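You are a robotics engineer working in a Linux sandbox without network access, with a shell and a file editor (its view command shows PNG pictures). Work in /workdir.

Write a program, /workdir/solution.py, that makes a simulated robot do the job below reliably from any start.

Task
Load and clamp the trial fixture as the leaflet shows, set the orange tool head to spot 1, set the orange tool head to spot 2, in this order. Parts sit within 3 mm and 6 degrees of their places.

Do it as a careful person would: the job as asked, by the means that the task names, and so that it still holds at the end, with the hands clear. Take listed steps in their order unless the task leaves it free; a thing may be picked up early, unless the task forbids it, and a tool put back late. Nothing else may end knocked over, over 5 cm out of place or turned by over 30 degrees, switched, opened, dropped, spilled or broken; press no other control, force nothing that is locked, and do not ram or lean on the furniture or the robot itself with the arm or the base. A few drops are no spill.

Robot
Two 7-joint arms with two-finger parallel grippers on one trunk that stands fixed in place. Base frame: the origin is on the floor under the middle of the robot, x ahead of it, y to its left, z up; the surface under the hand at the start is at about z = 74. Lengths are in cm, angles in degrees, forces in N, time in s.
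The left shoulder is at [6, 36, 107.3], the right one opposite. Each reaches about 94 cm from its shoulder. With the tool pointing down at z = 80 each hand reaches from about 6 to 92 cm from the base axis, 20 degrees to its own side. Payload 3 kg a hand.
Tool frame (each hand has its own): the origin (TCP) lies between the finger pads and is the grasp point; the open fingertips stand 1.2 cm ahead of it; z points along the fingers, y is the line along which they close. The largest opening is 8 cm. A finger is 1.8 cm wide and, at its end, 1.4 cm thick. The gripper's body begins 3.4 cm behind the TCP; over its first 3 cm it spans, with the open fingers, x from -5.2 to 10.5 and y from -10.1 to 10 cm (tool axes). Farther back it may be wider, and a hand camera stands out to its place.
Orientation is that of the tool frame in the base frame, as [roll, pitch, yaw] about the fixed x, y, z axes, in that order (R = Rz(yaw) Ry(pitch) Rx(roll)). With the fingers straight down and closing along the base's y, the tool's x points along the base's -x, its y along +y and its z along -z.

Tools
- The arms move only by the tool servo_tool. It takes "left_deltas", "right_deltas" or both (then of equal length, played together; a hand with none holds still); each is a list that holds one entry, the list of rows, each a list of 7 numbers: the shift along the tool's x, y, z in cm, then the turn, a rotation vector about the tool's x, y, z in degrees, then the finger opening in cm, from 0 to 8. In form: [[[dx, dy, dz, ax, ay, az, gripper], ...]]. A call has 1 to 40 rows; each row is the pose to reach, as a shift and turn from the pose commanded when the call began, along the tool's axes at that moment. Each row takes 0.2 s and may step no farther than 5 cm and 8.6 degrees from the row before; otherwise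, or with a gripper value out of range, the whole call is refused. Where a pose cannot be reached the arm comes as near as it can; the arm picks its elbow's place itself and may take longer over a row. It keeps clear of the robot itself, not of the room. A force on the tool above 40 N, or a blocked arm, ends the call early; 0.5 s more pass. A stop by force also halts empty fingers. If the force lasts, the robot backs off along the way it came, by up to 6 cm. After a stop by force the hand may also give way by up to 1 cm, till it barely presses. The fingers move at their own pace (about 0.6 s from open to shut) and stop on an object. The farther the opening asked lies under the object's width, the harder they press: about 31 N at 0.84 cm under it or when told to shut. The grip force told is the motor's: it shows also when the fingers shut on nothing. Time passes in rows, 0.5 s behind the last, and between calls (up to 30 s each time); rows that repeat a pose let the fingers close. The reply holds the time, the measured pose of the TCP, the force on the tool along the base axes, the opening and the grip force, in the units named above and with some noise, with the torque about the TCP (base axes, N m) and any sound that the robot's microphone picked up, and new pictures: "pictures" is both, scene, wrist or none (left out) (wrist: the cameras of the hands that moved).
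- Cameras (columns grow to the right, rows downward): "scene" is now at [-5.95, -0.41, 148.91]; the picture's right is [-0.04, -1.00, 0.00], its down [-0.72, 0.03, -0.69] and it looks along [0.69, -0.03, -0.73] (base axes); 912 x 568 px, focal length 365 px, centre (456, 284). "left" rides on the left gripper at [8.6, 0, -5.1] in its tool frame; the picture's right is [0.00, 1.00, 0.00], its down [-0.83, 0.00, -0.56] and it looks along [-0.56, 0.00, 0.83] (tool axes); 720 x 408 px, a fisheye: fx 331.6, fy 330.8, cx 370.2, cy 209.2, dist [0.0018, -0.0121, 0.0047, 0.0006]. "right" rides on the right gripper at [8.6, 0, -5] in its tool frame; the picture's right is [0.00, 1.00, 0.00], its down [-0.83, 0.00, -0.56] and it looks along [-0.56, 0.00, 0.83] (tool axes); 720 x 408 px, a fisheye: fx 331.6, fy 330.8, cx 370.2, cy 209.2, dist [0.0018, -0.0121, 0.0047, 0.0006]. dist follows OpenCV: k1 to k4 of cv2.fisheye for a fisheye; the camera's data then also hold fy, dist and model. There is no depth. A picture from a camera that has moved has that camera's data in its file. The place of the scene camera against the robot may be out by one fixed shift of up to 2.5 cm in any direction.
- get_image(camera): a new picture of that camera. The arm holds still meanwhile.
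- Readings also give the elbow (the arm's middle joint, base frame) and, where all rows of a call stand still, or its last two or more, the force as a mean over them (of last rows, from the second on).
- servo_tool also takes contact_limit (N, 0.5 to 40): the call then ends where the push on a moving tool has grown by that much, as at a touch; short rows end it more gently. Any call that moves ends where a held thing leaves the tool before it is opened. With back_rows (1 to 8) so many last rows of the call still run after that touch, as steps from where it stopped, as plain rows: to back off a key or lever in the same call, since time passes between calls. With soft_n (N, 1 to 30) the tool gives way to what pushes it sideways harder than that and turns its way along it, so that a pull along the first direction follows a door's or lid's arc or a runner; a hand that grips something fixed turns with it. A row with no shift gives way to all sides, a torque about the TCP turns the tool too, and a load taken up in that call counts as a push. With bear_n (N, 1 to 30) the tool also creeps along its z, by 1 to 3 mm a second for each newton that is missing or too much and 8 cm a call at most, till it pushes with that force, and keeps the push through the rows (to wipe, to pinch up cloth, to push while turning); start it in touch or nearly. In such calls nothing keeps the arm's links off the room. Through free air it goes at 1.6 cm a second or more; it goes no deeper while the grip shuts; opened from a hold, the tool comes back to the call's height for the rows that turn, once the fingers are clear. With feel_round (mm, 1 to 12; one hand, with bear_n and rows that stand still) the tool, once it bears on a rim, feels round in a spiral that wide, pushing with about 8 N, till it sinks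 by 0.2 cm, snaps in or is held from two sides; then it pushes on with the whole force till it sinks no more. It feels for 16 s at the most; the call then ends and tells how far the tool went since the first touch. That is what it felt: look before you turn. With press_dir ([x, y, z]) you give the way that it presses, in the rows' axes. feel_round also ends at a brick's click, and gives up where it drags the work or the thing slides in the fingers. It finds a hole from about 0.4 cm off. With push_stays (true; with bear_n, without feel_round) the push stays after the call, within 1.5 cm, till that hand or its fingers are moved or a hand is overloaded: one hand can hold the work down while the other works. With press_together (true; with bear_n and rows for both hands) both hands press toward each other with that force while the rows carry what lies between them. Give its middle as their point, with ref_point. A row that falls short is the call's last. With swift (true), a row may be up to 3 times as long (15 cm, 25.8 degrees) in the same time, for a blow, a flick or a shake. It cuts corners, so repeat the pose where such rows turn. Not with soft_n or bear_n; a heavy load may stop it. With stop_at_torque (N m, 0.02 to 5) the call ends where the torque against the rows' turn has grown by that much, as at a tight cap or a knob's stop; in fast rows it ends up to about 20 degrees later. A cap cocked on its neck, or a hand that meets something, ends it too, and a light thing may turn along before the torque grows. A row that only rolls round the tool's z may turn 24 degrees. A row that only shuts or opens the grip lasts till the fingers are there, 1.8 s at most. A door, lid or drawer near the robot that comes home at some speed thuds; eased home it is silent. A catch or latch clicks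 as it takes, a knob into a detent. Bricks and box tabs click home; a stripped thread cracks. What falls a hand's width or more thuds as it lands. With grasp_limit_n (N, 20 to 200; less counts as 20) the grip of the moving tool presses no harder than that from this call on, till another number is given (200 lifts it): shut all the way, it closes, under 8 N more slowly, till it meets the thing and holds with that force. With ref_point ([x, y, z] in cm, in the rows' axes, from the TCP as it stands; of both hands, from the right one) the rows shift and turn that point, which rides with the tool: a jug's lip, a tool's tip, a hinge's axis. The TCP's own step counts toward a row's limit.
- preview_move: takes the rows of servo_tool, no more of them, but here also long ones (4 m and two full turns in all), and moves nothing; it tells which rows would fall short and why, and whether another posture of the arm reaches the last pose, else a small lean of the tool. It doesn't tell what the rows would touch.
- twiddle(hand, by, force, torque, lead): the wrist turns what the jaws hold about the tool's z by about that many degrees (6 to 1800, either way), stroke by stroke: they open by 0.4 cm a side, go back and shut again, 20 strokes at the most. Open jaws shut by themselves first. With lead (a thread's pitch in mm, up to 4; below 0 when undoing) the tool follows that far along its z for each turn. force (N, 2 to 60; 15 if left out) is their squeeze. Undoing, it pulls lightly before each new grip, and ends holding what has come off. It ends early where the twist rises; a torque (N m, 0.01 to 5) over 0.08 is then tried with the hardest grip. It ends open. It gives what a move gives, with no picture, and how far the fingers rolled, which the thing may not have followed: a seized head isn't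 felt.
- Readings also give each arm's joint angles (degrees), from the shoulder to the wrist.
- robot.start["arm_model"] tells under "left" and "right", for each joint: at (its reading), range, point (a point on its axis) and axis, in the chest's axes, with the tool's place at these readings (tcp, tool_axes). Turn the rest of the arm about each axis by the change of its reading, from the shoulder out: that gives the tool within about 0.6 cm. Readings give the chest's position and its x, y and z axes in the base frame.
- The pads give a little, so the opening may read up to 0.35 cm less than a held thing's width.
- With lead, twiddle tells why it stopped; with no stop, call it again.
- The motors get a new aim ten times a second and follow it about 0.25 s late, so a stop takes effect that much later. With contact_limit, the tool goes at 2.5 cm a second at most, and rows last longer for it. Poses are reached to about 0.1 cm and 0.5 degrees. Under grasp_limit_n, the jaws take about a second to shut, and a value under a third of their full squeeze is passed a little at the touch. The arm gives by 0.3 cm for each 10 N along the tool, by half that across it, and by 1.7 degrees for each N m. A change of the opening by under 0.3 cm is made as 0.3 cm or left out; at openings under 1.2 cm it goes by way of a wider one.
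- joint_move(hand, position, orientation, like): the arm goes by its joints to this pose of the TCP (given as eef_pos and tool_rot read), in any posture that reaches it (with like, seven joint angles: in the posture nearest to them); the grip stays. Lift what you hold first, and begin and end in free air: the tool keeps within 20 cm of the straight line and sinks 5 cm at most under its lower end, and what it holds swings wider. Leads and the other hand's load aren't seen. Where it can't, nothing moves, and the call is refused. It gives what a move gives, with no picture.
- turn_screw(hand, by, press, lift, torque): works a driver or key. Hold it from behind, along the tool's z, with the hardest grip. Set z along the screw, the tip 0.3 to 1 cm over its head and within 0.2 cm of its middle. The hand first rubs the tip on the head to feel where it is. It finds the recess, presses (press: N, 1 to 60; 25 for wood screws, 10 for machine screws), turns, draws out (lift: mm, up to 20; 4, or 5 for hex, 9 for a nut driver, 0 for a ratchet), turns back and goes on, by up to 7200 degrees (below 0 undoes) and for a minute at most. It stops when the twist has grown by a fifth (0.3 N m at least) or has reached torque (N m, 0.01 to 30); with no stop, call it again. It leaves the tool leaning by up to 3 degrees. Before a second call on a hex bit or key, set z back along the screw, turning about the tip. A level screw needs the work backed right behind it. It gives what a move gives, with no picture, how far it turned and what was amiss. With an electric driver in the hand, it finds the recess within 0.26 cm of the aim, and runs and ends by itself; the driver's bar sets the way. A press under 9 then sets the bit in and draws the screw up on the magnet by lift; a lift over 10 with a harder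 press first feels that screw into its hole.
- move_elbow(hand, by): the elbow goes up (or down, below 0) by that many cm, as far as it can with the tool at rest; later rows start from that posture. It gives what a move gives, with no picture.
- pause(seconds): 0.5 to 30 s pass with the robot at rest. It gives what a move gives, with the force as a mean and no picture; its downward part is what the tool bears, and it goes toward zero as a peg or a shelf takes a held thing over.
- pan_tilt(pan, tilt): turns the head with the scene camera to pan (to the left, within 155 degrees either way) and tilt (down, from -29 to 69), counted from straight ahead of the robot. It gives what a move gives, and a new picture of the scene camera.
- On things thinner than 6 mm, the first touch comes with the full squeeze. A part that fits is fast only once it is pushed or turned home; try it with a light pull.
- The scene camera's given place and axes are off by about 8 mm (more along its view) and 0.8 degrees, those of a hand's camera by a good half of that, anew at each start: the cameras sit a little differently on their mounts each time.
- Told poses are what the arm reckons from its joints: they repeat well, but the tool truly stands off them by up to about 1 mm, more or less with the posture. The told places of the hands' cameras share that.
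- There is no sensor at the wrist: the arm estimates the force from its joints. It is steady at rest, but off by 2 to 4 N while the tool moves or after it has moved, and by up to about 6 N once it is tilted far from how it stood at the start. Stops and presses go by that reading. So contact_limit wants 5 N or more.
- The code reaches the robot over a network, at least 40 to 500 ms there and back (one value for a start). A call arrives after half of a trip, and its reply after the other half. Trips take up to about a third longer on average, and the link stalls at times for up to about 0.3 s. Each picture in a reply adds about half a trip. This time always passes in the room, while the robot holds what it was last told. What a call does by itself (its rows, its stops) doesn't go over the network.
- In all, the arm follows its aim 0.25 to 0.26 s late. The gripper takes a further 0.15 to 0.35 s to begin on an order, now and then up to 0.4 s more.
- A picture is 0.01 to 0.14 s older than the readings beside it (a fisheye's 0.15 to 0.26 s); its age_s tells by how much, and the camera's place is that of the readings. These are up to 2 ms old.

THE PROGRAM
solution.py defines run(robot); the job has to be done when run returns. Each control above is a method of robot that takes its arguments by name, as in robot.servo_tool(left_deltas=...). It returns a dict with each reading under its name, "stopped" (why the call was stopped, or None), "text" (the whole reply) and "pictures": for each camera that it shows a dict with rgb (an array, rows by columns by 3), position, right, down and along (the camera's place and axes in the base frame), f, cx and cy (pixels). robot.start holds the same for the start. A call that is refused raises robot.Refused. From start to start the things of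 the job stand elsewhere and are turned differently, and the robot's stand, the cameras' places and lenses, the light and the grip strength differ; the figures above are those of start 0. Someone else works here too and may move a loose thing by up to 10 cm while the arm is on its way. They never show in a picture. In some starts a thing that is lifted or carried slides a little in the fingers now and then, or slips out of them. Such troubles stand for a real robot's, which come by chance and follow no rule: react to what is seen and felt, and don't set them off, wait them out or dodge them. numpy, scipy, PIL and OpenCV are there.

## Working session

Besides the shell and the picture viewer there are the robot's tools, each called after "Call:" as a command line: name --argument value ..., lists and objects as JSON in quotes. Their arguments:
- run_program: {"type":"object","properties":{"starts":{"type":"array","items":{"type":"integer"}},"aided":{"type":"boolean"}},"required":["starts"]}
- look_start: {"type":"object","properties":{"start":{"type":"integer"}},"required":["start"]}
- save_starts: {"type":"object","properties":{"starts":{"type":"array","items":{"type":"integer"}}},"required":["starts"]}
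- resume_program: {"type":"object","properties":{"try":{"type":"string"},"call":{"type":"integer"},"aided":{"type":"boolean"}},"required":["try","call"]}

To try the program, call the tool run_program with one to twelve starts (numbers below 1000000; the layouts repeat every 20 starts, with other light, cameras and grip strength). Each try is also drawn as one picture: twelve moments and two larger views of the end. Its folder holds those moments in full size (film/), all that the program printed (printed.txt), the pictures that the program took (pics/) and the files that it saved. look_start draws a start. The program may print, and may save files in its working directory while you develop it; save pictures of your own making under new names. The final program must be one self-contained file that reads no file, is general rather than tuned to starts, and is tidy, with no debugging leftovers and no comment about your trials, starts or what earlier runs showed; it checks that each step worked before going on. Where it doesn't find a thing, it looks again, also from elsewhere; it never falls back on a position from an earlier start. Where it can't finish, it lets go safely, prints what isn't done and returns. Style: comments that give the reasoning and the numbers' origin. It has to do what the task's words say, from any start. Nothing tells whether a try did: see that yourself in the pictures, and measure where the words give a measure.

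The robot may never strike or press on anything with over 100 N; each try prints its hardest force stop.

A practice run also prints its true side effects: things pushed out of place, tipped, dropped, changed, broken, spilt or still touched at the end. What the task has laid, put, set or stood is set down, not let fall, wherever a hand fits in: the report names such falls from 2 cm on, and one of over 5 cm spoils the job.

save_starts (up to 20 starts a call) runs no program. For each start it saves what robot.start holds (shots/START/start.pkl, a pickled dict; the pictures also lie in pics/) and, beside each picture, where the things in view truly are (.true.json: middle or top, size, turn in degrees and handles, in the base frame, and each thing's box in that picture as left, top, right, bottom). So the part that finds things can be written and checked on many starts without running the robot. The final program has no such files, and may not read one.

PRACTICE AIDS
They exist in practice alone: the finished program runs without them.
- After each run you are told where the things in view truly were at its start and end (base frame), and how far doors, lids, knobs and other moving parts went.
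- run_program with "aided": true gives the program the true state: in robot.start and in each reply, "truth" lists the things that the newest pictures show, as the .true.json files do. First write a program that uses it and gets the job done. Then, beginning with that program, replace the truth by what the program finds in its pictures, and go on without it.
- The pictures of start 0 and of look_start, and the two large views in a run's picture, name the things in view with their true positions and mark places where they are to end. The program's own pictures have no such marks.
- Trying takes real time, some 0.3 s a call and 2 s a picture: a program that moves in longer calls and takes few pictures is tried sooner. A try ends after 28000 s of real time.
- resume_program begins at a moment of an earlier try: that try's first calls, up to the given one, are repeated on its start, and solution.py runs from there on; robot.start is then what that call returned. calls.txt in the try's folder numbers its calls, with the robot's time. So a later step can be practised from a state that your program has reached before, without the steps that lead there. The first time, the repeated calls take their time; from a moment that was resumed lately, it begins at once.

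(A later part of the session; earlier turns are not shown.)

View /workdir/pics/a.png

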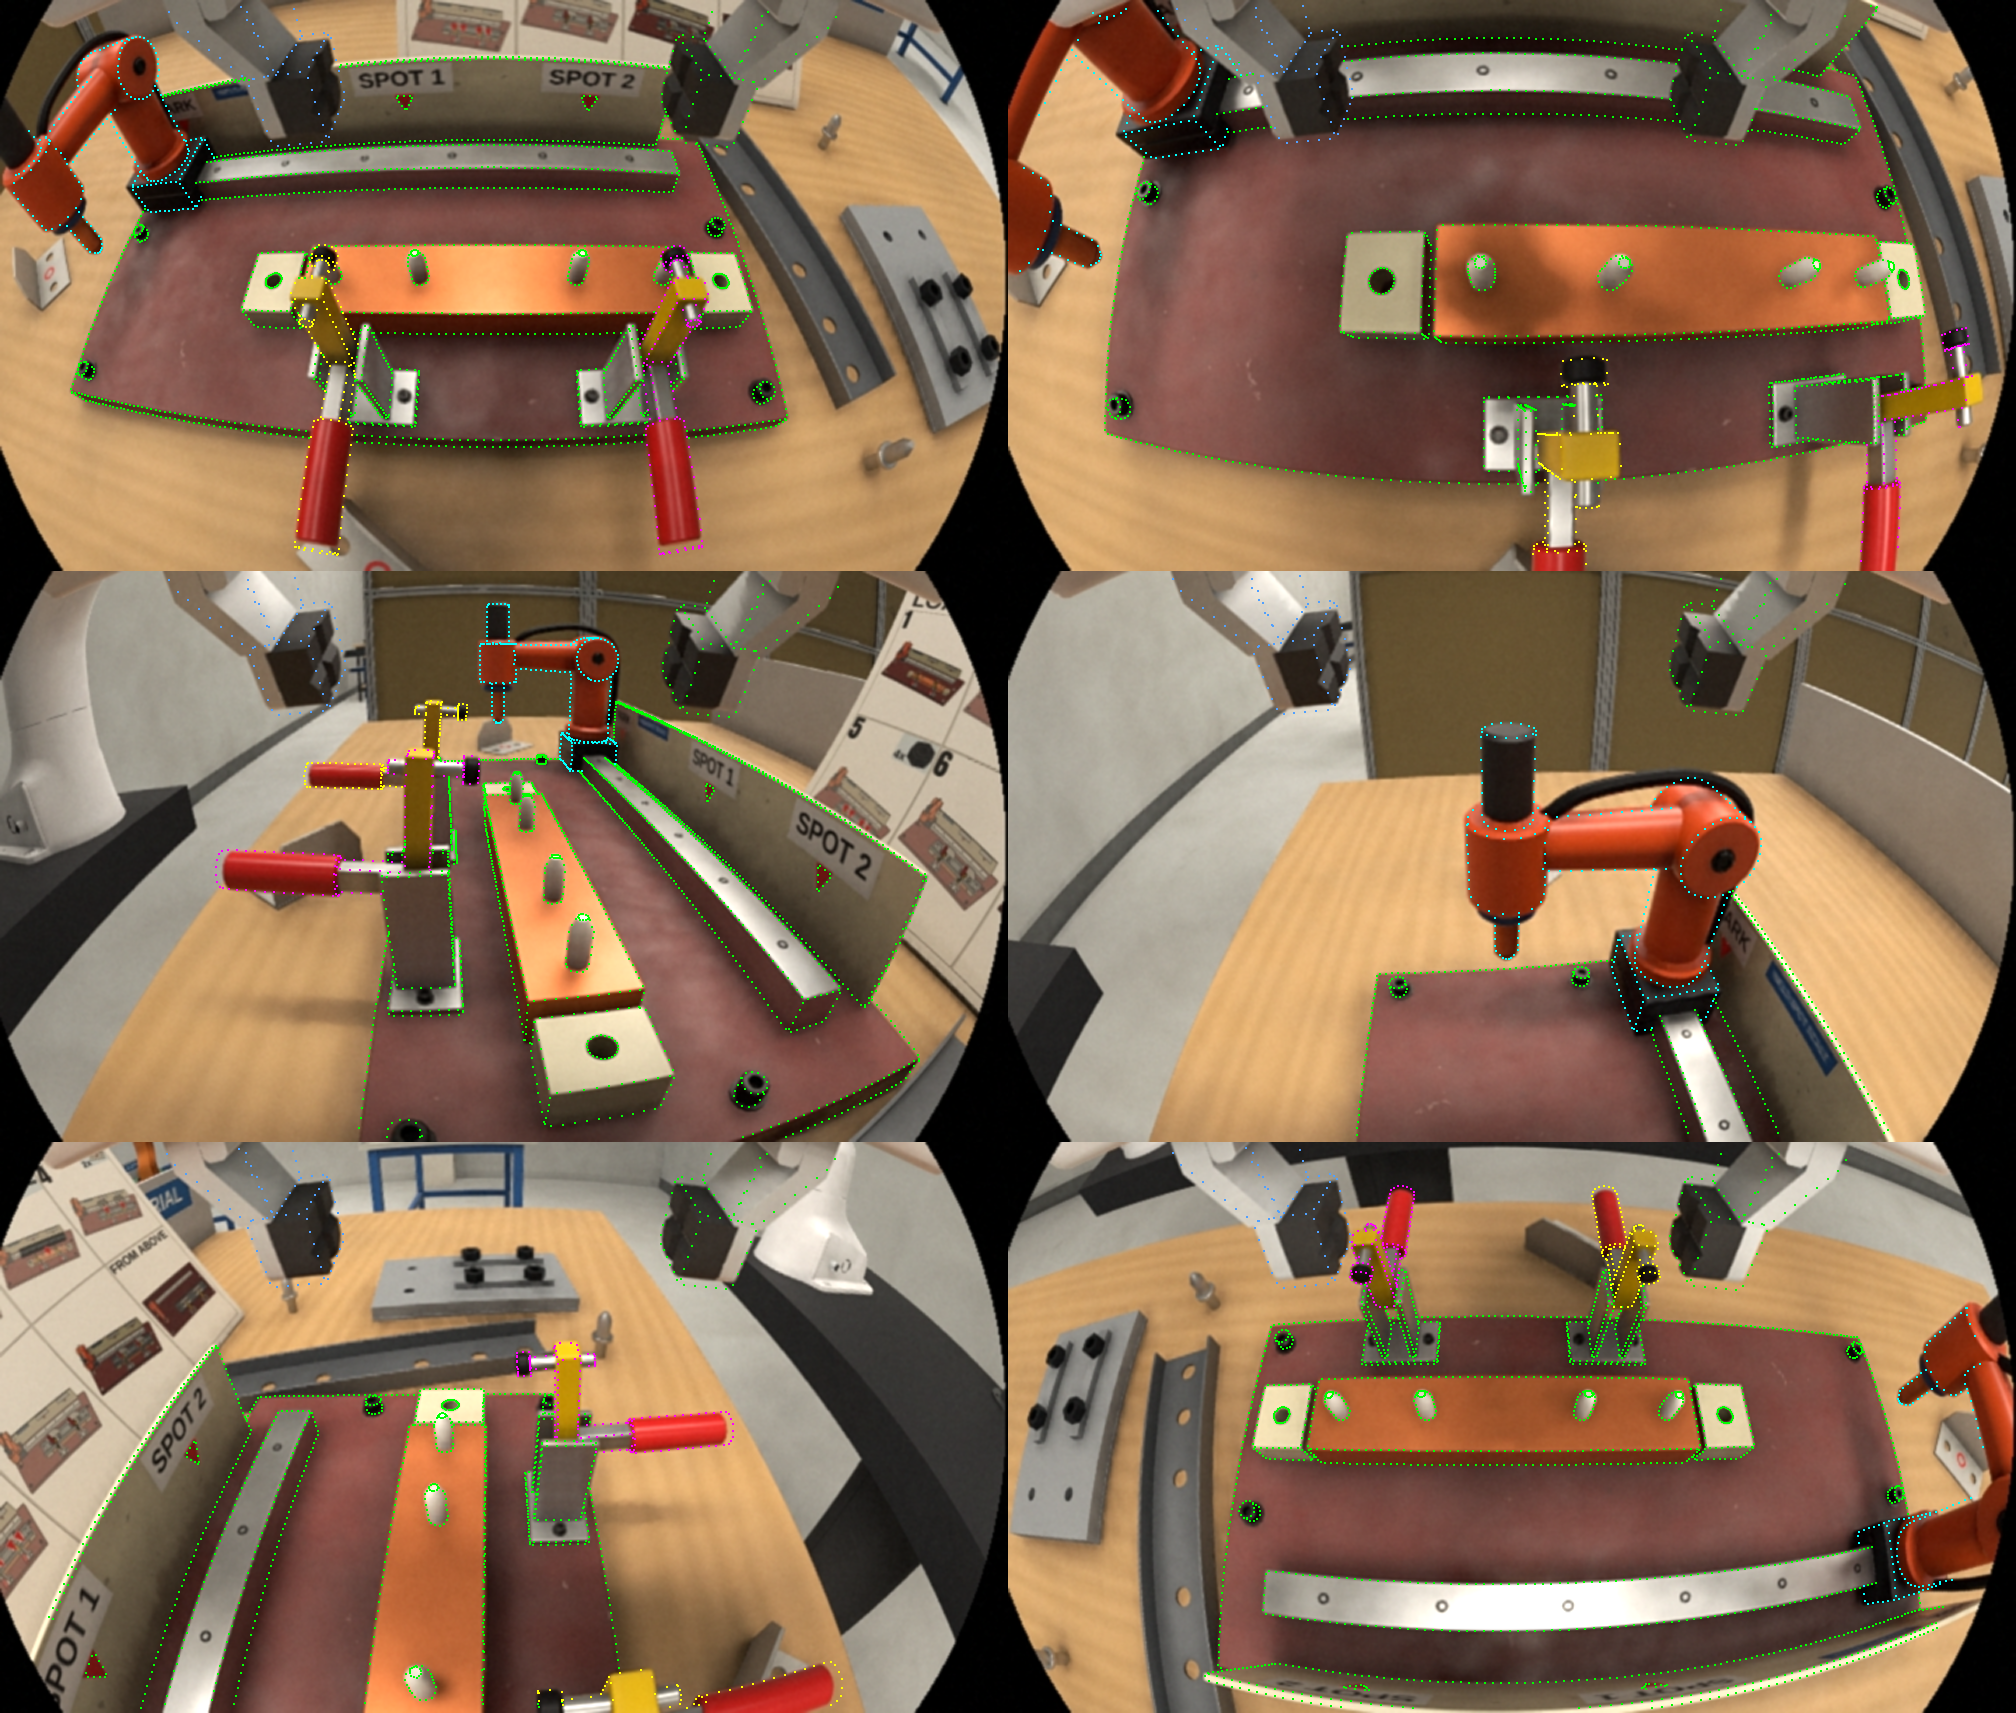

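```bash
cd /workdir; ls; ls runs; cat src/a_geom.py
```

```text
ba.py
cam.py
dev.py
lib0.py
m1.py
m2.py
mont.py
par13.pkl
pics
poses13.pkl
runs
shots
solution.py
src
start0
t1.py
tab.py
tab2.py
002_start1
003_start15
004_start35
005_start13
006_start0
"""Load and clamp the trial fixture, then set its tool head to spot 1 and to spot 2.

The leaflet's order: two locating pins (cone up) into the end blocks, the cross member (open
side up) over the pins, two seat brackets (upright at the back) over the studs, four weld nuts
over the studs, both toggle clamps shut.

Every thing is modelled as a few convex solids. The same models serve to find a thing (their
edges are fitted to the pictures) and to keep the hands clear of it. The fits leave about half a
millimetre of play, far less than the cameras' mounting errors, so the hand cameras are first
calibrated on the fixture, and each part is aimed from one picture that shows both the held part
and its place. Lengths are in cm, angles in degrees, forces in N; poses are 4 x 4 matrices.
"""
import itertools

import cv2
import numpy as np
from scipy.spatial import ConvexHull
from scipy.spatial.transform import Rotation

TABLE_Z = 74.0  # the bench top, as the task gives it


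class Failed(Exception):
    """A step did not work; the message says which."""


# --------------------------------------------------------------------------------- geometry

def frame(x=0.0, y=0.0, z=0.0, yaw=0.0, pitch=0.0, roll=0.0):
    pose = np.eye(4)
    pose[:3, :3] = Rotation.from_euler("xyz", [roll, pitch, yaw], degrees=True).as_matrix()
    pose[:3, 3] = x, y, z
    return pose


def twist(delta):
    """The pose given by a shift and a rotation vector."""
    pose = np.eye(4)
    pose[:3, :3] = cv2.Rodrigues(np.radians(np.asarray(delta[3:6], float)))[0]
    pose[:3, 3] = delta[:3]
    return pose


def untwist(pose):
    return np.r_[pose[:3, 3], Rotation.from_matrix(pose[:3, :3]).as_rotvec(degrees=True)]


inv = np.linalg.inv
norm = np.linalg.norm


def apply(pose, points):
    return np.asarray(points, float) @ pose[:3, :3].T + pose[:3, 3]


def raised(pose, height):
    return frame(z=height) @ pose


def yaw_of(pose):
    """The heading of a pose, read from its y axis, which stays level when a thing pitches."""
    return np.degrees(np.arctan2(-pose[0, 1], pose[1, 1]))


def gap(a, b):
    """Distance and angle between two poses."""
    delta = untwist(inv(a) @ b)
    return norm(delta[:3]), norm(delta[3:])


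def box(xs, ys, zs):
    return np.array(list(itertools.product(xs, ys, zs)), float)


def circle(x, y, z, radius, sides=24, phase=0.0):
    angle = np.radians(phase + np.arange(sides) * 360 / sides)
    return np.c_[x + radius * np.cos(angle), y + radius * np.sin(angle), np.full(sides, z)]


def lathe(x, y, profile, sides=24, phase=0.0):
    """A round solid about a vertical axis, from (height, radius) pairs."""
    return np.vstack([circle(x, y, z, radius, sides, phase) for z, radius in profile])


class Shape:
    """A union of convex solids, with closed lines (holes, paint) marked on their faces.

    A mark runs anticlockwise as seen from outside. Each row of `edges` is a short piece of an
    edge: its middle, its extent, and the normals of the two faces that meet there.
    """

    def __init__(self, solids, marks=(), spacing=0.3):
        edges, planes = [], []

        def sample(a, b, left, right):
            count = max(1, round(norm(b - a) / spacing))
            for k in range(count):
                edges.append(np.r_[a + (b - a) * (k + 0.5) / count, (b - a) / count, left, right])

        for corners in solids:
            hull = ConvexHull(corners)
            planes.append(np.unique(hull.equations.round(5) + 0.0, axis=0))
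            normals = hull.equations[:, :3]
            for i, neighbours in enumerate(hull.neighbors):
                for j in neighbours:
                    if j > i and normals[i] @ normals[j] < 0.9999:
                        a, b = np.intersect1d(hull.simplices[i], hull.simplices[j])
                        sample(corners[a], corners[b], normals[i], normals[j])
        solid_edges = len(edges)
        for line in marks:
            normal = np.cross(line[1] - line[0], line[2] - line[1])
            for a, b in zip(line, np.roll(line, -1, 0)):
                sample(a, b, normal / norm(normal), normal / norm(normal))
        self.solids = solids
        self.edges = np.array(edges)
        self.marked = np.arange(len(edges)) >= solid_edges
        # Faces that meet at under 32 degrees stand for a curved surface: only its outline shows.
        self.smooth = ((self.edges[:, 6:9] * self.edges[:, 9:]).sum(1) > 0.85) & ~self.marked
        self.planes = np.vstack(planes)
        self.first_plane = np.cumsum([0] + [len(p) for p in planes[:-1]])
        self.corners = np.vstack(solids)
        self.low, self.high = self.corners.min(0), self.corners.max(0)
        self.middle = (self.low + self.high) / 2

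    def distance(self, points):
        """How far points lie outside the shape (a little too short off its corners)."""
        beyond = points @ self.planes[:, :3].T + self.planes[:, 3]
        return np.maximum.reduceat(beyond, self.first_plane, axis=1).min(1)

    def hides(self, eye, points):
        """Whether the line from each point to the eye passes through the shape."""
        # Solids shrink by 0.3 mm here, so that they do not hide what lies on their own faces.
        start = points @ self.planes[:, :3].T + self.planes[:, 3] + 0.03
        rate = (eye - points) @ self.planes[:, :3].T + 1e-9
        crossing = -start / rate
        enter = np.maximum.reduceat(np.where(rate < 0, crossing, 0), self.first_plane, axis=1)
        leave = np.minimum.reduceat(np.where(rate > 0, crossing, 1), self.first_plane, axis=1)
        return (np.maximum(enter, 0) < np.minimum(leave, 1)).any(1)

    def skin(self, step):
        """Points about `step` apart all over the shape, for clearance checks."""
        points = []
        for corners in self.solids:
            for a, b, c in corners[ConvexHull(corners).simplices]:
                n = int(max(norm(b - a), norm(c - a), norm(c - b)) / step) + 1
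                points += [a + (i * (b - a) + j * (c - a)) / n
                           for i in range(n + 1) for j in range(n + 1 - i)]
        points = np.vstack([self.corners, points])
        return points[np.unique((points / step).round(), axis=0, return_index=True)[1]]


class Thing:
    def __init__(self, shape, pose):
        self.shape, self.pose = shape, pose

    @property
    def middle(self):
        return apply(self.pose, self.shape.middle)


def clearance(points, things, enough=2.0):
    """The least distance of the points from the things and the bench, counted up to `enough`."""
    least = min(enough, points[:, 2].min() - TABLE_Z)
    for thing in things:
        local = apply(inv(thing.pose), points)
        near = ((local > thing.shape.low - enough) & (local < thing.shape.high + enough)).all(1)
        if near.any():
            least = min(least, thing.shape.distance(local[near]).min())
    return least
```

```bash
cd /workdir; cat src/b_models.py; cat src/c_vision.py
```

```text
# ----------------------------------------------------------------------------------- models
# Sizes are measured from calibrated pictures. The fixture's frame lies on the bench under the
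# middle of the copper bar: x towards the rail, y to the left along the bar.

BORES = (12.8, -12.8)            # y of the pins' bores
SPOTS = (6.5, -6.5)              # y of spots 1 and 2, and of the brackets and clamps
STUDS = (8.9, 4.1, -4.1, -8.9)   # y of the studs
PARK = 25.5                      # y of the parked tool head
PLATE_TOP, BLOCK_TOP, BAR_TOP, STUD_TOP = 1.6, 3.6, 3.9, 6.1
CLAMP_PIVOT = (-5.9, 6.6)        # x and z
CLAMP_OPEN = 85.0                # the lever's angle from upright when open

FIXTURE = Shape(
    [box((-8.0, 15.0), (-16.4, 29.4), (0, PLATE_TOP)),
     box((-2.15, 2.15), (-10.65, 10.65), (PLATE_TOP, BAR_TOP)),
     box((8.85, 11.15), (-12.45, 28.5), (PLATE_TOP, 3.5)),                        # rail
     box((14.0, 14.3), (-12.45, 28.5), (PLATE_TOP, 8.65))]                        # spot scale
    + [box((-2, 2), (y - 1.6, y + 1.6), (PLATE_TOP, BLOCK_TOP)) for y in BORES]
    + [lathe(0, y, [(BAR_TOP, 0.46), (5.5, 0.46), (STUD_TOP, 0.2)], 12) for y in STUDS]
    + [box((-7.4, -4.4), (y - 2.4, y + 2.4), (PLATE_TOP, 1.9)) for y in SPOTS]    # clamp feet
    + [box((-7.1, -4.7), (y + side * 0.75, y + side * 1.05), (1.9, 7.3))          # clamp cheeks
       for y in SPOTS for side in (-1, 1)]
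    + [lathe(x, y, [(PLATE_TOP, 0.53), (2.4, 0.53)], 12)                          # screw heads
       for x in (-6.4, 5.4) for y in (-14.8, 27.8)],
    [circle(0, y, BLOCK_TOP, 0.515) for y in BORES]
    + [np.array([[14, y + 0.65, 5.85], [14, y, 4.5], [14, y - 0.65, 5.85]]) for y in SPOTS],
    spacing=0.4)

# A shut clamp's lever about its pivot: arm, spindle, rubber foot, handle bar and red grip.
LEVER = Shape([box((-0.5, 4.9), (-0.6, 0.6), (-0.45, 0.45)),
               lathe(4.4, 0, [(-1.5, 0.25), (1.1, 0.25)], 12),
               lathe(4.4, 0, [(-2.0, 0.5), (-1.5, 0.5)], 12),
               box((-0.5, 0.5), (-0.4, 0.4), (0.45, 3.1)),
               lathe(0, 0, [(3.1, 0.8), (8.1, 0.8)], 16)], spacing=0.4)

# The tool head, with y = 0 at its middle: carriage, column, elbow, arm, head, tip and knob.
KNOB = (0.3, 17.4)  # x of the black knob, and the height at which it is held
TOOL_HEAD = Shape([box((7.6, 12.4), (-2.6, 2.6), (2.0, 5.0)),
                   lathe(10, 0, [(5.0, 2.1), (13.0, 2.1)], 16),
                   apply(frame(10, 0, 13.6, roll=90), lathe(0, 0, [(-2.2, 2.2), (2.2, 2.2)], 16)),
                   apply(frame(0, 0, 13.5, pitch=90), lathe(0, 0, [(1.8, 1.2), (8.5, 1.5)], 16)),
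                   lathe(KNOB[0], 0, [(11.0, 1.8), (14.9, 1.8)], 16),
                   lathe(KNOB[0], 0, [(6.7, 0.3), (7.2, 0.6), (11.0, 0.6)], 12),
                   lathe(KNOB[0], 0, [(14.9, 1.1), (18.9, 1.1)], 16)], spacing=0.5)

# The loose parts, each with its origin under its middle as it stands in the fixture.
PIN = Shape([lathe(0, 0, [(0, 0.48), (1.8, 0.48)]),
             lathe(0, 0, [(1.8, 0.9), (2.1, 0.9)]),
             lathe(0, 0, [(2.1, 0.59), (3.6, 0.59), (4.3, 0.24)])], spacing=0.2)

CROSS_MEMBER = Shape([box((-2.65, 2.65), (-14.5, 14.5), (0, 0.2)),
                      box((-2.8, -2.62), (-14.5, 14.5), (0, 1.7)),
                      box((2.62, 2.8), (-14.5, 14.5), (0, 1.7))],
                     [circle(0, y, 0.2, 0.62) for y in BORES + STUDS], spacing=0.5)

BRACKET = Shape([box((-2.1, 2.0), (-3.8, 3.8), (0, 0.25)),
                 np.vstack([box((1.97, 2.2), (-3.8, 3.8), (0, 2.4)),
                            box((1.97, 2.2), (-2.4, 2.4), (4.03,))])],
                [circle(0, y, 0.25, 0.545) for y in (-2.4, 2.4)]
                + [circle(0.3, 0, 0.25, radius) for radius in (0.445, 0.72)])

NUT_HEIGHT = 0.95
NUT = Shape([lathe(0, 0, [(0, 1.097), (NUT_HEIGHT, 1.097)], 6)],  # 1.9 across the flats, along y
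            [circle(0, 0, NUT_HEIGHT, 0.5, 16), circle(0, 0, 0, 0.5, 16)[::-1]], spacing=0.2)

BOARD_TOP, RIB_TOP = 1.8, 2.6
BOARD = Shape([box((-10, 10), (-6.2, 6.2), (0, BOARD_TOP))]
              + [box((-8, 2), (y - 0.57, y + 0.57), (BOARD_TOP, RIB_TOP)) for y in (-3, 3)],
              [circle(6.5, y, BOARD_TOP, 0.55) for y in (-3, 3)], spacing=0.5)

# One finger, from its pad outwards along y (tip, then the flared root), in the tool's axes.
FINGER = Shape([box((-0.9, 0.9), (0, 1.4), (-0.7, 1.2)),
                np.vstack([box((-0.9, 0.9), (0.7, 1.4), (-0.7,)),
                           box((-1.1, 1.1), (0.9, 2.5), (-2.6, -3.6))])])

# The gripper's housing, the box on its back, the camera with its stalk, and the wrist.
PALM = Shape([np.vstack([box((-1.8, 1.8), (-9.3, 9.3), (-3.4,)),
                         box((-2.0, 2.0), (-10.1, 10.1), (-4.5,)),
                         box((-3.1, 3.1), (-10.1, 10.1), (-10.5,))]),
              box((-5.2, -2.7), (-1.7, 1.7), (-8.5, -4.4)),
              apply(frame(9.0, 0, -6.3, pitch=-34), box((-1.3, 1.3), (-1.3, 1.3), (-1.6, 1.3))),
              apply(frame(5.3, 0, -8.0, pitch=-22), box((-2.8, 2.8), (-0.6, 0.6), (-0.6, 0.6))),
              lathe(0, 0, [(-10.5, 5.0), (-28, 6.0)], 12)])


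# ----------------------------------------------------------------------------------- vision

# Colours as (log R/G, log G/B), which shade does not change. A camera's colour cast shifts them
# all alike, so it is read off the bench's wood.
WOOD = np.array([0.28, 0.39])
GREY = np.array([0.0, 0.0])
MAROON = np.array([0.55, 0.05])


def sample(image, pixels):
    """The image's values at pixel positions of shape (rows, columns, 2); zero outside it."""
    pixels = pixels.astype(np.float32)
    return cv2.remap(image, pixels[..., 0], pixels[..., 1], cv2.INTER_LINEAR)


class View:
    """A picture with its camera. `screens` are the things in front of the lens (the fingers)."""

    def __init__(self, picture, mount=np.eye(4), screens=()):
        u, _, vt = np.linalg.svd(np.array([picture[k] for k in ("right", "down", "along")]).T)
        self.told = frame(*picture["position"])
        self.told[:3, :3] = u @ vt
        self.pose = self.told @ mount
        self.screens = list(screens)
        self.focal = np.array([picture["f"], picture.get("fy", picture["f"])])
        self.centre = np.array([picture["cx"], picture["cy"]])
        self.fisheye = picture["dist"] if picture.get("model") == "fisheye" else None
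        rgb = np.asarray(picture["rgb"], np.float32)
        self.image = cv2.GaussianBlur(rgb, (0, 0), 0.7)
        rows, columns = np.indices(rgb.shape[:2])
        self.valid = np.zeros(rgb.shape[:2], np.float32)
        self.valid[3:-3, 3:-3] = 1
        if self.fisheye is not None:  # the lens's image circle ends at about 61 degrees
            radius = np.hypot(columns - self.centre[0], rows - self.centre[1])
            self.valid[radius > 1.05 * self.focal[0]] = 0
        dx = cv2.Sobel(self.image, -1, 1, 0, scale=1 / 8)
        dy = cv2.Sobel(self.image, -1, 0, 1, scale=1 / 8)
        xx, yy, xy = (dx * dx).mean(2), (dy * dy).mean(2), (dx * dy).mean(2)
        # Most of a picture is flat, so the median slope measures the grain.
        self.grain = max(0.5, float(np.sqrt(np.median((xx + yy)[self.valid > 0]))))
        # The edge field: direction as a doubled angle, length near 1 on any clear edge.
        field = np.dstack([xx - yy, 2 * xy]) / (xx + yy + (3 * self.grain) ** 2)[..., None]
        self._fields = {0: field * self.valid[..., None]}
        self._chroma = None

    def project(self, points, camera=None):
        local = apply(inv(self.pose if camera is None else camera), points)
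        radius = norm(local[..., :2], axis=-1) + 1e-9
        if self.fisheye is None:
            scale = 1 / np.maximum(local[..., 2], 1e-3)
        else:
            angle = np.arctan2(radius, local[..., 2])
            scale = angle * np.polyval([*self.fisheye[::-1], 1], angle ** 2) / radius
        return self.centre + self.focal * local[..., :2] * scale[..., None]

    def sees(self, points, things=()):
        seen = sample(self.valid, self.project(points)[None])[0] > 0.99
        for thing in [*self.screens, *things]:
            back = inv(thing.pose)
            if seen.any():
                seen[seen] = ~thing.shape.hides(apply(back, self.pose[:3, 3]),
                                                apply(back, points[seen]))
        return seen

    def outline(self, shape, pose, things=()):
        """The pieces of a shape's edges that show in this picture, in the shape's frame."""
        edges = shape.edges
        to_eye = apply(inv(pose), self.pose[:3, 3]) - edges[:, :3]
        left, right = (to_eye * edges[:, 6:9]).sum(1) > 0, (to_eye * edges[:, 9:]).sum(1) > 0
        edges = edges[np.where(shape.smooth, left ^ right, left | right)]
        return edges[self.sees(apply(pose, edges[:, :3]), [Thing(shape, pose), *things]), :6]

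    def trace(self, edges, pose):
        """Where pieces of edge fall: pixels, normals, and weights (less when under 3 px long)."""
        pixels = self.project(apply(pose, edges[:, :3]))
        along = self.project(apply(pose, edges[:, :3] + 0.01 * edges[:, 3:6])) - pixels
        length = norm(along, axis=1) + 1e-12
        normals = np.c_[along[:, 1], -along[:, 0]] / length[:, None]
        return pixels, normals, np.minimum(1, 100 * length / 3)

    def support(self, pixels, normals, blur=0):
        """From -1 to 1: whether the picture has edges with these normals at these pixels."""
        if blur not in self._fields:
            # Blurring spreads an edge that is some 4 px wide; the gain restores its height.
            self._fields[blur] = (cv2.GaussianBlur(self._fields[0], (0, 0), blur)
                                  * np.float32(np.hypot(1, blur / 2)))
        doubled = np.c_[normals[:, 0] ** 2 - normals[:, 1] ** 2, 2 * normals.prod(1)]
        return (sample(self._fields[blur], pixels) * doubled).sum(-1)

    def nearest_edges(self, pixels, normals, reach):
        """For each pixel the best edge along its normal, near and strong, and a weight for it."""
        steps = np.arange(-2 * reach - 1.5, 2 * reach + 1.6, 0.5)
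        line = pixels[:, None] + steps[:, None] * normals[:, None]
        aside = normals[:, None, ::-1] * [1, -1]
        profile = sum(sample(self.image, line + k * aside) for k in (-1, 0, 1)) / 3
        slope = np.sqrt(((profile[:, 2:] - profile[:, :-2]) ** 2).mean(2))
        before, here, after, steps = slope[:, :-2], slope[:, 1:-1], slope[:, 2:], steps[2:-2]
        clear = here ** 2 / (here ** 2 + (3 * self.grain) ** 2) * (here >= before) * (here > after)
        best = (clear * np.sqrt(here) * np.exp(-0.5 * (steps / reach) ** 2)).argmax(1)
        before, here, after, clear = (a[np.arange(len(best)), best]
                                      for a in (before, here, after, clear))
        peak = np.clip(0.25 * (after - before) / (2 * here - before - after + 1e-6), -0.25, 0.25)
        return pixels + (steps[best] + peak)[:, None] * normals, clear

    @property
    def chroma(self):
        if self._chroma is None:
            logs = np.log(cv2.GaussianBlur(self.image, (0, 0), 0.8) + 4)
            chroma = logs[..., :2] - logs[..., 1:]
            lit = chroma[::3, ::3][self.image[::3, ::3, 0] > 60]
            wood = WOOD
            for window in (0.2, 0.15, 0.1):
                near = lit[norm(lit - wood, axis=1) < window]
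                if len(near) > 0.05 * len(lit):
                    wood = np.median(near, axis=0)
            self._chroma = (chroma - wood + WOOD).astype(np.float32)
        return self._chroma

    def likeness(self, colour):
        """From 0 to 1 for each pixel: this colour rather than the other two."""
        share = np.ones(self.valid.shape, np.float32)
        for other in (WOOD, GREY, MAROON):
            if other is not colour:
                way = (self.chroma - other) @ (colour - other) / norm(colour - other) ** 2
                # Bright steel mirrors the bench, so half the way to grey already counts in full.
                share = np.minimum(share, np.clip((way - 0.2) / 0.3, 0, 1))
        return share.astype(np.float32)

    def uncovered(self, things):
        """1 where the picture shows something other than these things or the fingers."""
        mask = self.valid.copy()
        for thing in [*self.screens, *things]:
            for corners in thing.shape.solids:
                # The lens bends straight edges: take the outline in a flat projection first.
                local = apply(inv(self.pose) @ thing.pose, corners)
                flat = local[:, :2] / np.maximum(local[:, 2:], 0.5)
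                ring = local[cv2.convexHull(flat.astype(np.float32), returnPoints=False)[:, 0]]
                ring[:, 2] = np.maximum(ring[:, 2], 0.5)
                ring = np.linspace(ring, np.roll(ring, -1, 0), 12, axis=1).reshape(-1, 3)
                cv2.fillPoly(mask, [self.project(ring, np.eye(4)).round().astype(np.int32)], 0)
        return cv2.erode(mask, np.ones((5, 5), np.uint8))


def agreement(shape, pose, views, things=()):
    """How well the pictures bear out a shape's edges: about 0.7 where it is, 0 where it isn't."""
    total, count = 0.0, 8.0  # the start value keeps a glimpse of a few edges from counting much
    for view in views:
        edges = view.outline(shape, pose, things)
        if len(edges):
            pixels, normals, weights = view.trace(edges, pose)
            total += view.support(pixels[None], normals)[0] @ weights
            count += weights.sum()
    return total / count


def scan(shape, pose, views, things, span, step, axes=np.eye(3)[:2]):
    """Slide a shape over a grid along two axes; return its best score and that pose."""
    line = np.arange(-round(span / step), round(span / step) + 1) * step
    shifts = np.array(list(itertools.product(line, line)))
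    total, count = np.zeros(len(shifts)), 8.0
    for view in views:
        edges = view.outline(shape, pose, things)
        edges = edges[::1 + len(edges) // 300]
        if len(edges):
            pixels, normals, weights = view.trace(edges, pose)
            points = apply(pose, edges[:, :3])
            rates = np.array([view.project(points + a / 2) - view.project(points - a / 2)
                              for a in axes])
            blur = int(min(6, 0.5 * step * np.median(norm(rates, axis=2).max(0))))
            total += view.support(pixels + np.tensordot(shifts, rates, 1), normals, blur) @ weights
            count += weights.sum()
    best = total.argmax()
    return total[best] / count, frame(*shifts[best] @ axes) @ pose


def fit(shape, views, model, spread, things=(), reaches=(3, 2, 1.2, 1)):
    """Fit parameters so that a shape's edges fall on the pictures' edges.

    model(x) gives the shape's pose and each view's camera pose; `spread` is how far each
    parameter is expected to lie from zero, which holds those that the pictures leave open.
    """
    spread = np.asarray(spread, float)
    x = np.zeros(len(spread))
    stored = [view.pose for view in views]
    outlines = None
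    for reach in reaches:
        pose, cameras = model(x)
        for view, camera in zip(views, cameras):
            view.pose = camera
        if outlines is None or reach >= 2:
            outlines = [view.outline(shape, pose, things) for view in views]
        matches = []
        for k, (view, edges) in enumerate(zip(views, outlines)):
            if len(edges):
                pixels, normals, weights = view.trace(edges, pose)
                found, clear = view.nearest_edges(pixels, normals, reach)
                # Errors along an edge go together: a picture counts as 60 points good to 0.5 px.
                weights = weights * clear * 4 * min(1, 60 / weights.sum())
                matches.append((k, edges[:, :3], found, normals, weights))
        if not matches:
            break

        def misses(values):
            pose, cameras = model(values)
            return np.concatenate([
                ((views[k].project(apply(pose, points), cameras[k]) - found) * normals).sum(1)
                for k, points, found, normals, _ in matches])

        miss = misses(x)
        slopes = np.array([misses(x + 0.01 * unit) - miss for unit in np.eye(len(x))]).T / 0.01
        weights = np.concatenate([match[4] for match in matches])
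        change = np.zeros(len(x))
        for scale in (1.5, 1, 0.7, 0.5, 0.5):  # outliers count less and less
            robust = weights / (1 + ((miss + slopes @ change) / (scale * reach)) ** 2)
            change = -np.linalg.solve(slopes.T * robust @ slopes + np.diag(spread ** -2),
                                      slopes.T @ (robust * miss) + x / spread ** 2)
        x = x + change
    for view, camera in zip(views, stored):
        view.pose = camera
    return x


def refine(shape, pose, views, spread, things=(), about=None, reaches=(3, 2, 1.2, 1)):
    """Fit a shape's pose. `spread` holds shifts and turns in the frame `about`."""
    about = frame(*apply(pose, shape.middle)) if about is None else about
    local, cameras = inv(about) @ pose, [view.pose for view in views]

    def model(x):
        return about @ twist(x) @ local, cameras

    return model(fit(shape, views, model, spread, things, reaches))[0]


def plan_view(views, things, colour, centre, half, step):
    """A map, seen from above, of where a level plane shows a colour (1), others (-1) or nothing.

    Where views differ, a height other than the plane's is seen, so the lowest value counts.
    """
    line = np.arange(-half, half + step / 2, step)
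    grid = np.stack(np.meshgrid(line, line, [0], indexing="ij"), -1)[:, :, 0] + centre
    result = np.full(grid.shape[:2], np.inf, np.float32)
    for view in views:
        pixels = view.project(grid)
        seen = sample(view.uncovered(things), pixels) > 0.99
        result[seen] = np.minimum(result, 2 * sample(view.likeness(colour), pixels) - 1)[seen]
    result[np.isinf(result)] = 0
    return result, grid


def patches(views, things, colour, size, centre, half, count):
    """Poses of the best rectangles of a colour and size that have another colour round them."""
    step = np.clip(min(size) / 8, 0.2, 1.0)
    image, grid = plan_view(views, things, colour, centre, half, step)
    rim = max(0.8, 2 * step)
    reach = int((norm(size) / 2 + rim) / step) + 1
    x, y = np.mgrid[-reach:reach + 1, -reach:reach + 1] * step
    yaws = [0] if size[0] == size[1] else np.arange(0, 180, np.clip(120 / max(size), 3, 20))
    scores = []
    for yaw in np.radians(yaws):
        beyond = np.maximum(abs(x * np.cos(yaw) + y * np.sin(yaw)) - size[0] / 2,
                            abs(y * np.cos(yaw) - x * np.sin(yaw)) - size[1] / 2)
        inside, around = beyond <= 0, (beyond > 0.2) & (beyond <= rim + 0.2)
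        scores.append(cv2.filter2D(image, -1, inside / inside.sum() - 0.7 * around / around.sum()))
    best, turn = np.max(scores, 0), np.argmax(scores, 0)
    found = []
    while len(found) < count and best.max() > 0:  # bare bench scores -0.3, a perfect patch 1.7
        at = np.unravel_index(best.argmax(), best.shape)
        found.append(frame(*grid[at], yaw=yaws[turn[at]]))
        best[norm(grid - grid[at], axis=2) < max(1.8, min(size) / 2)] = 0
    return found
```

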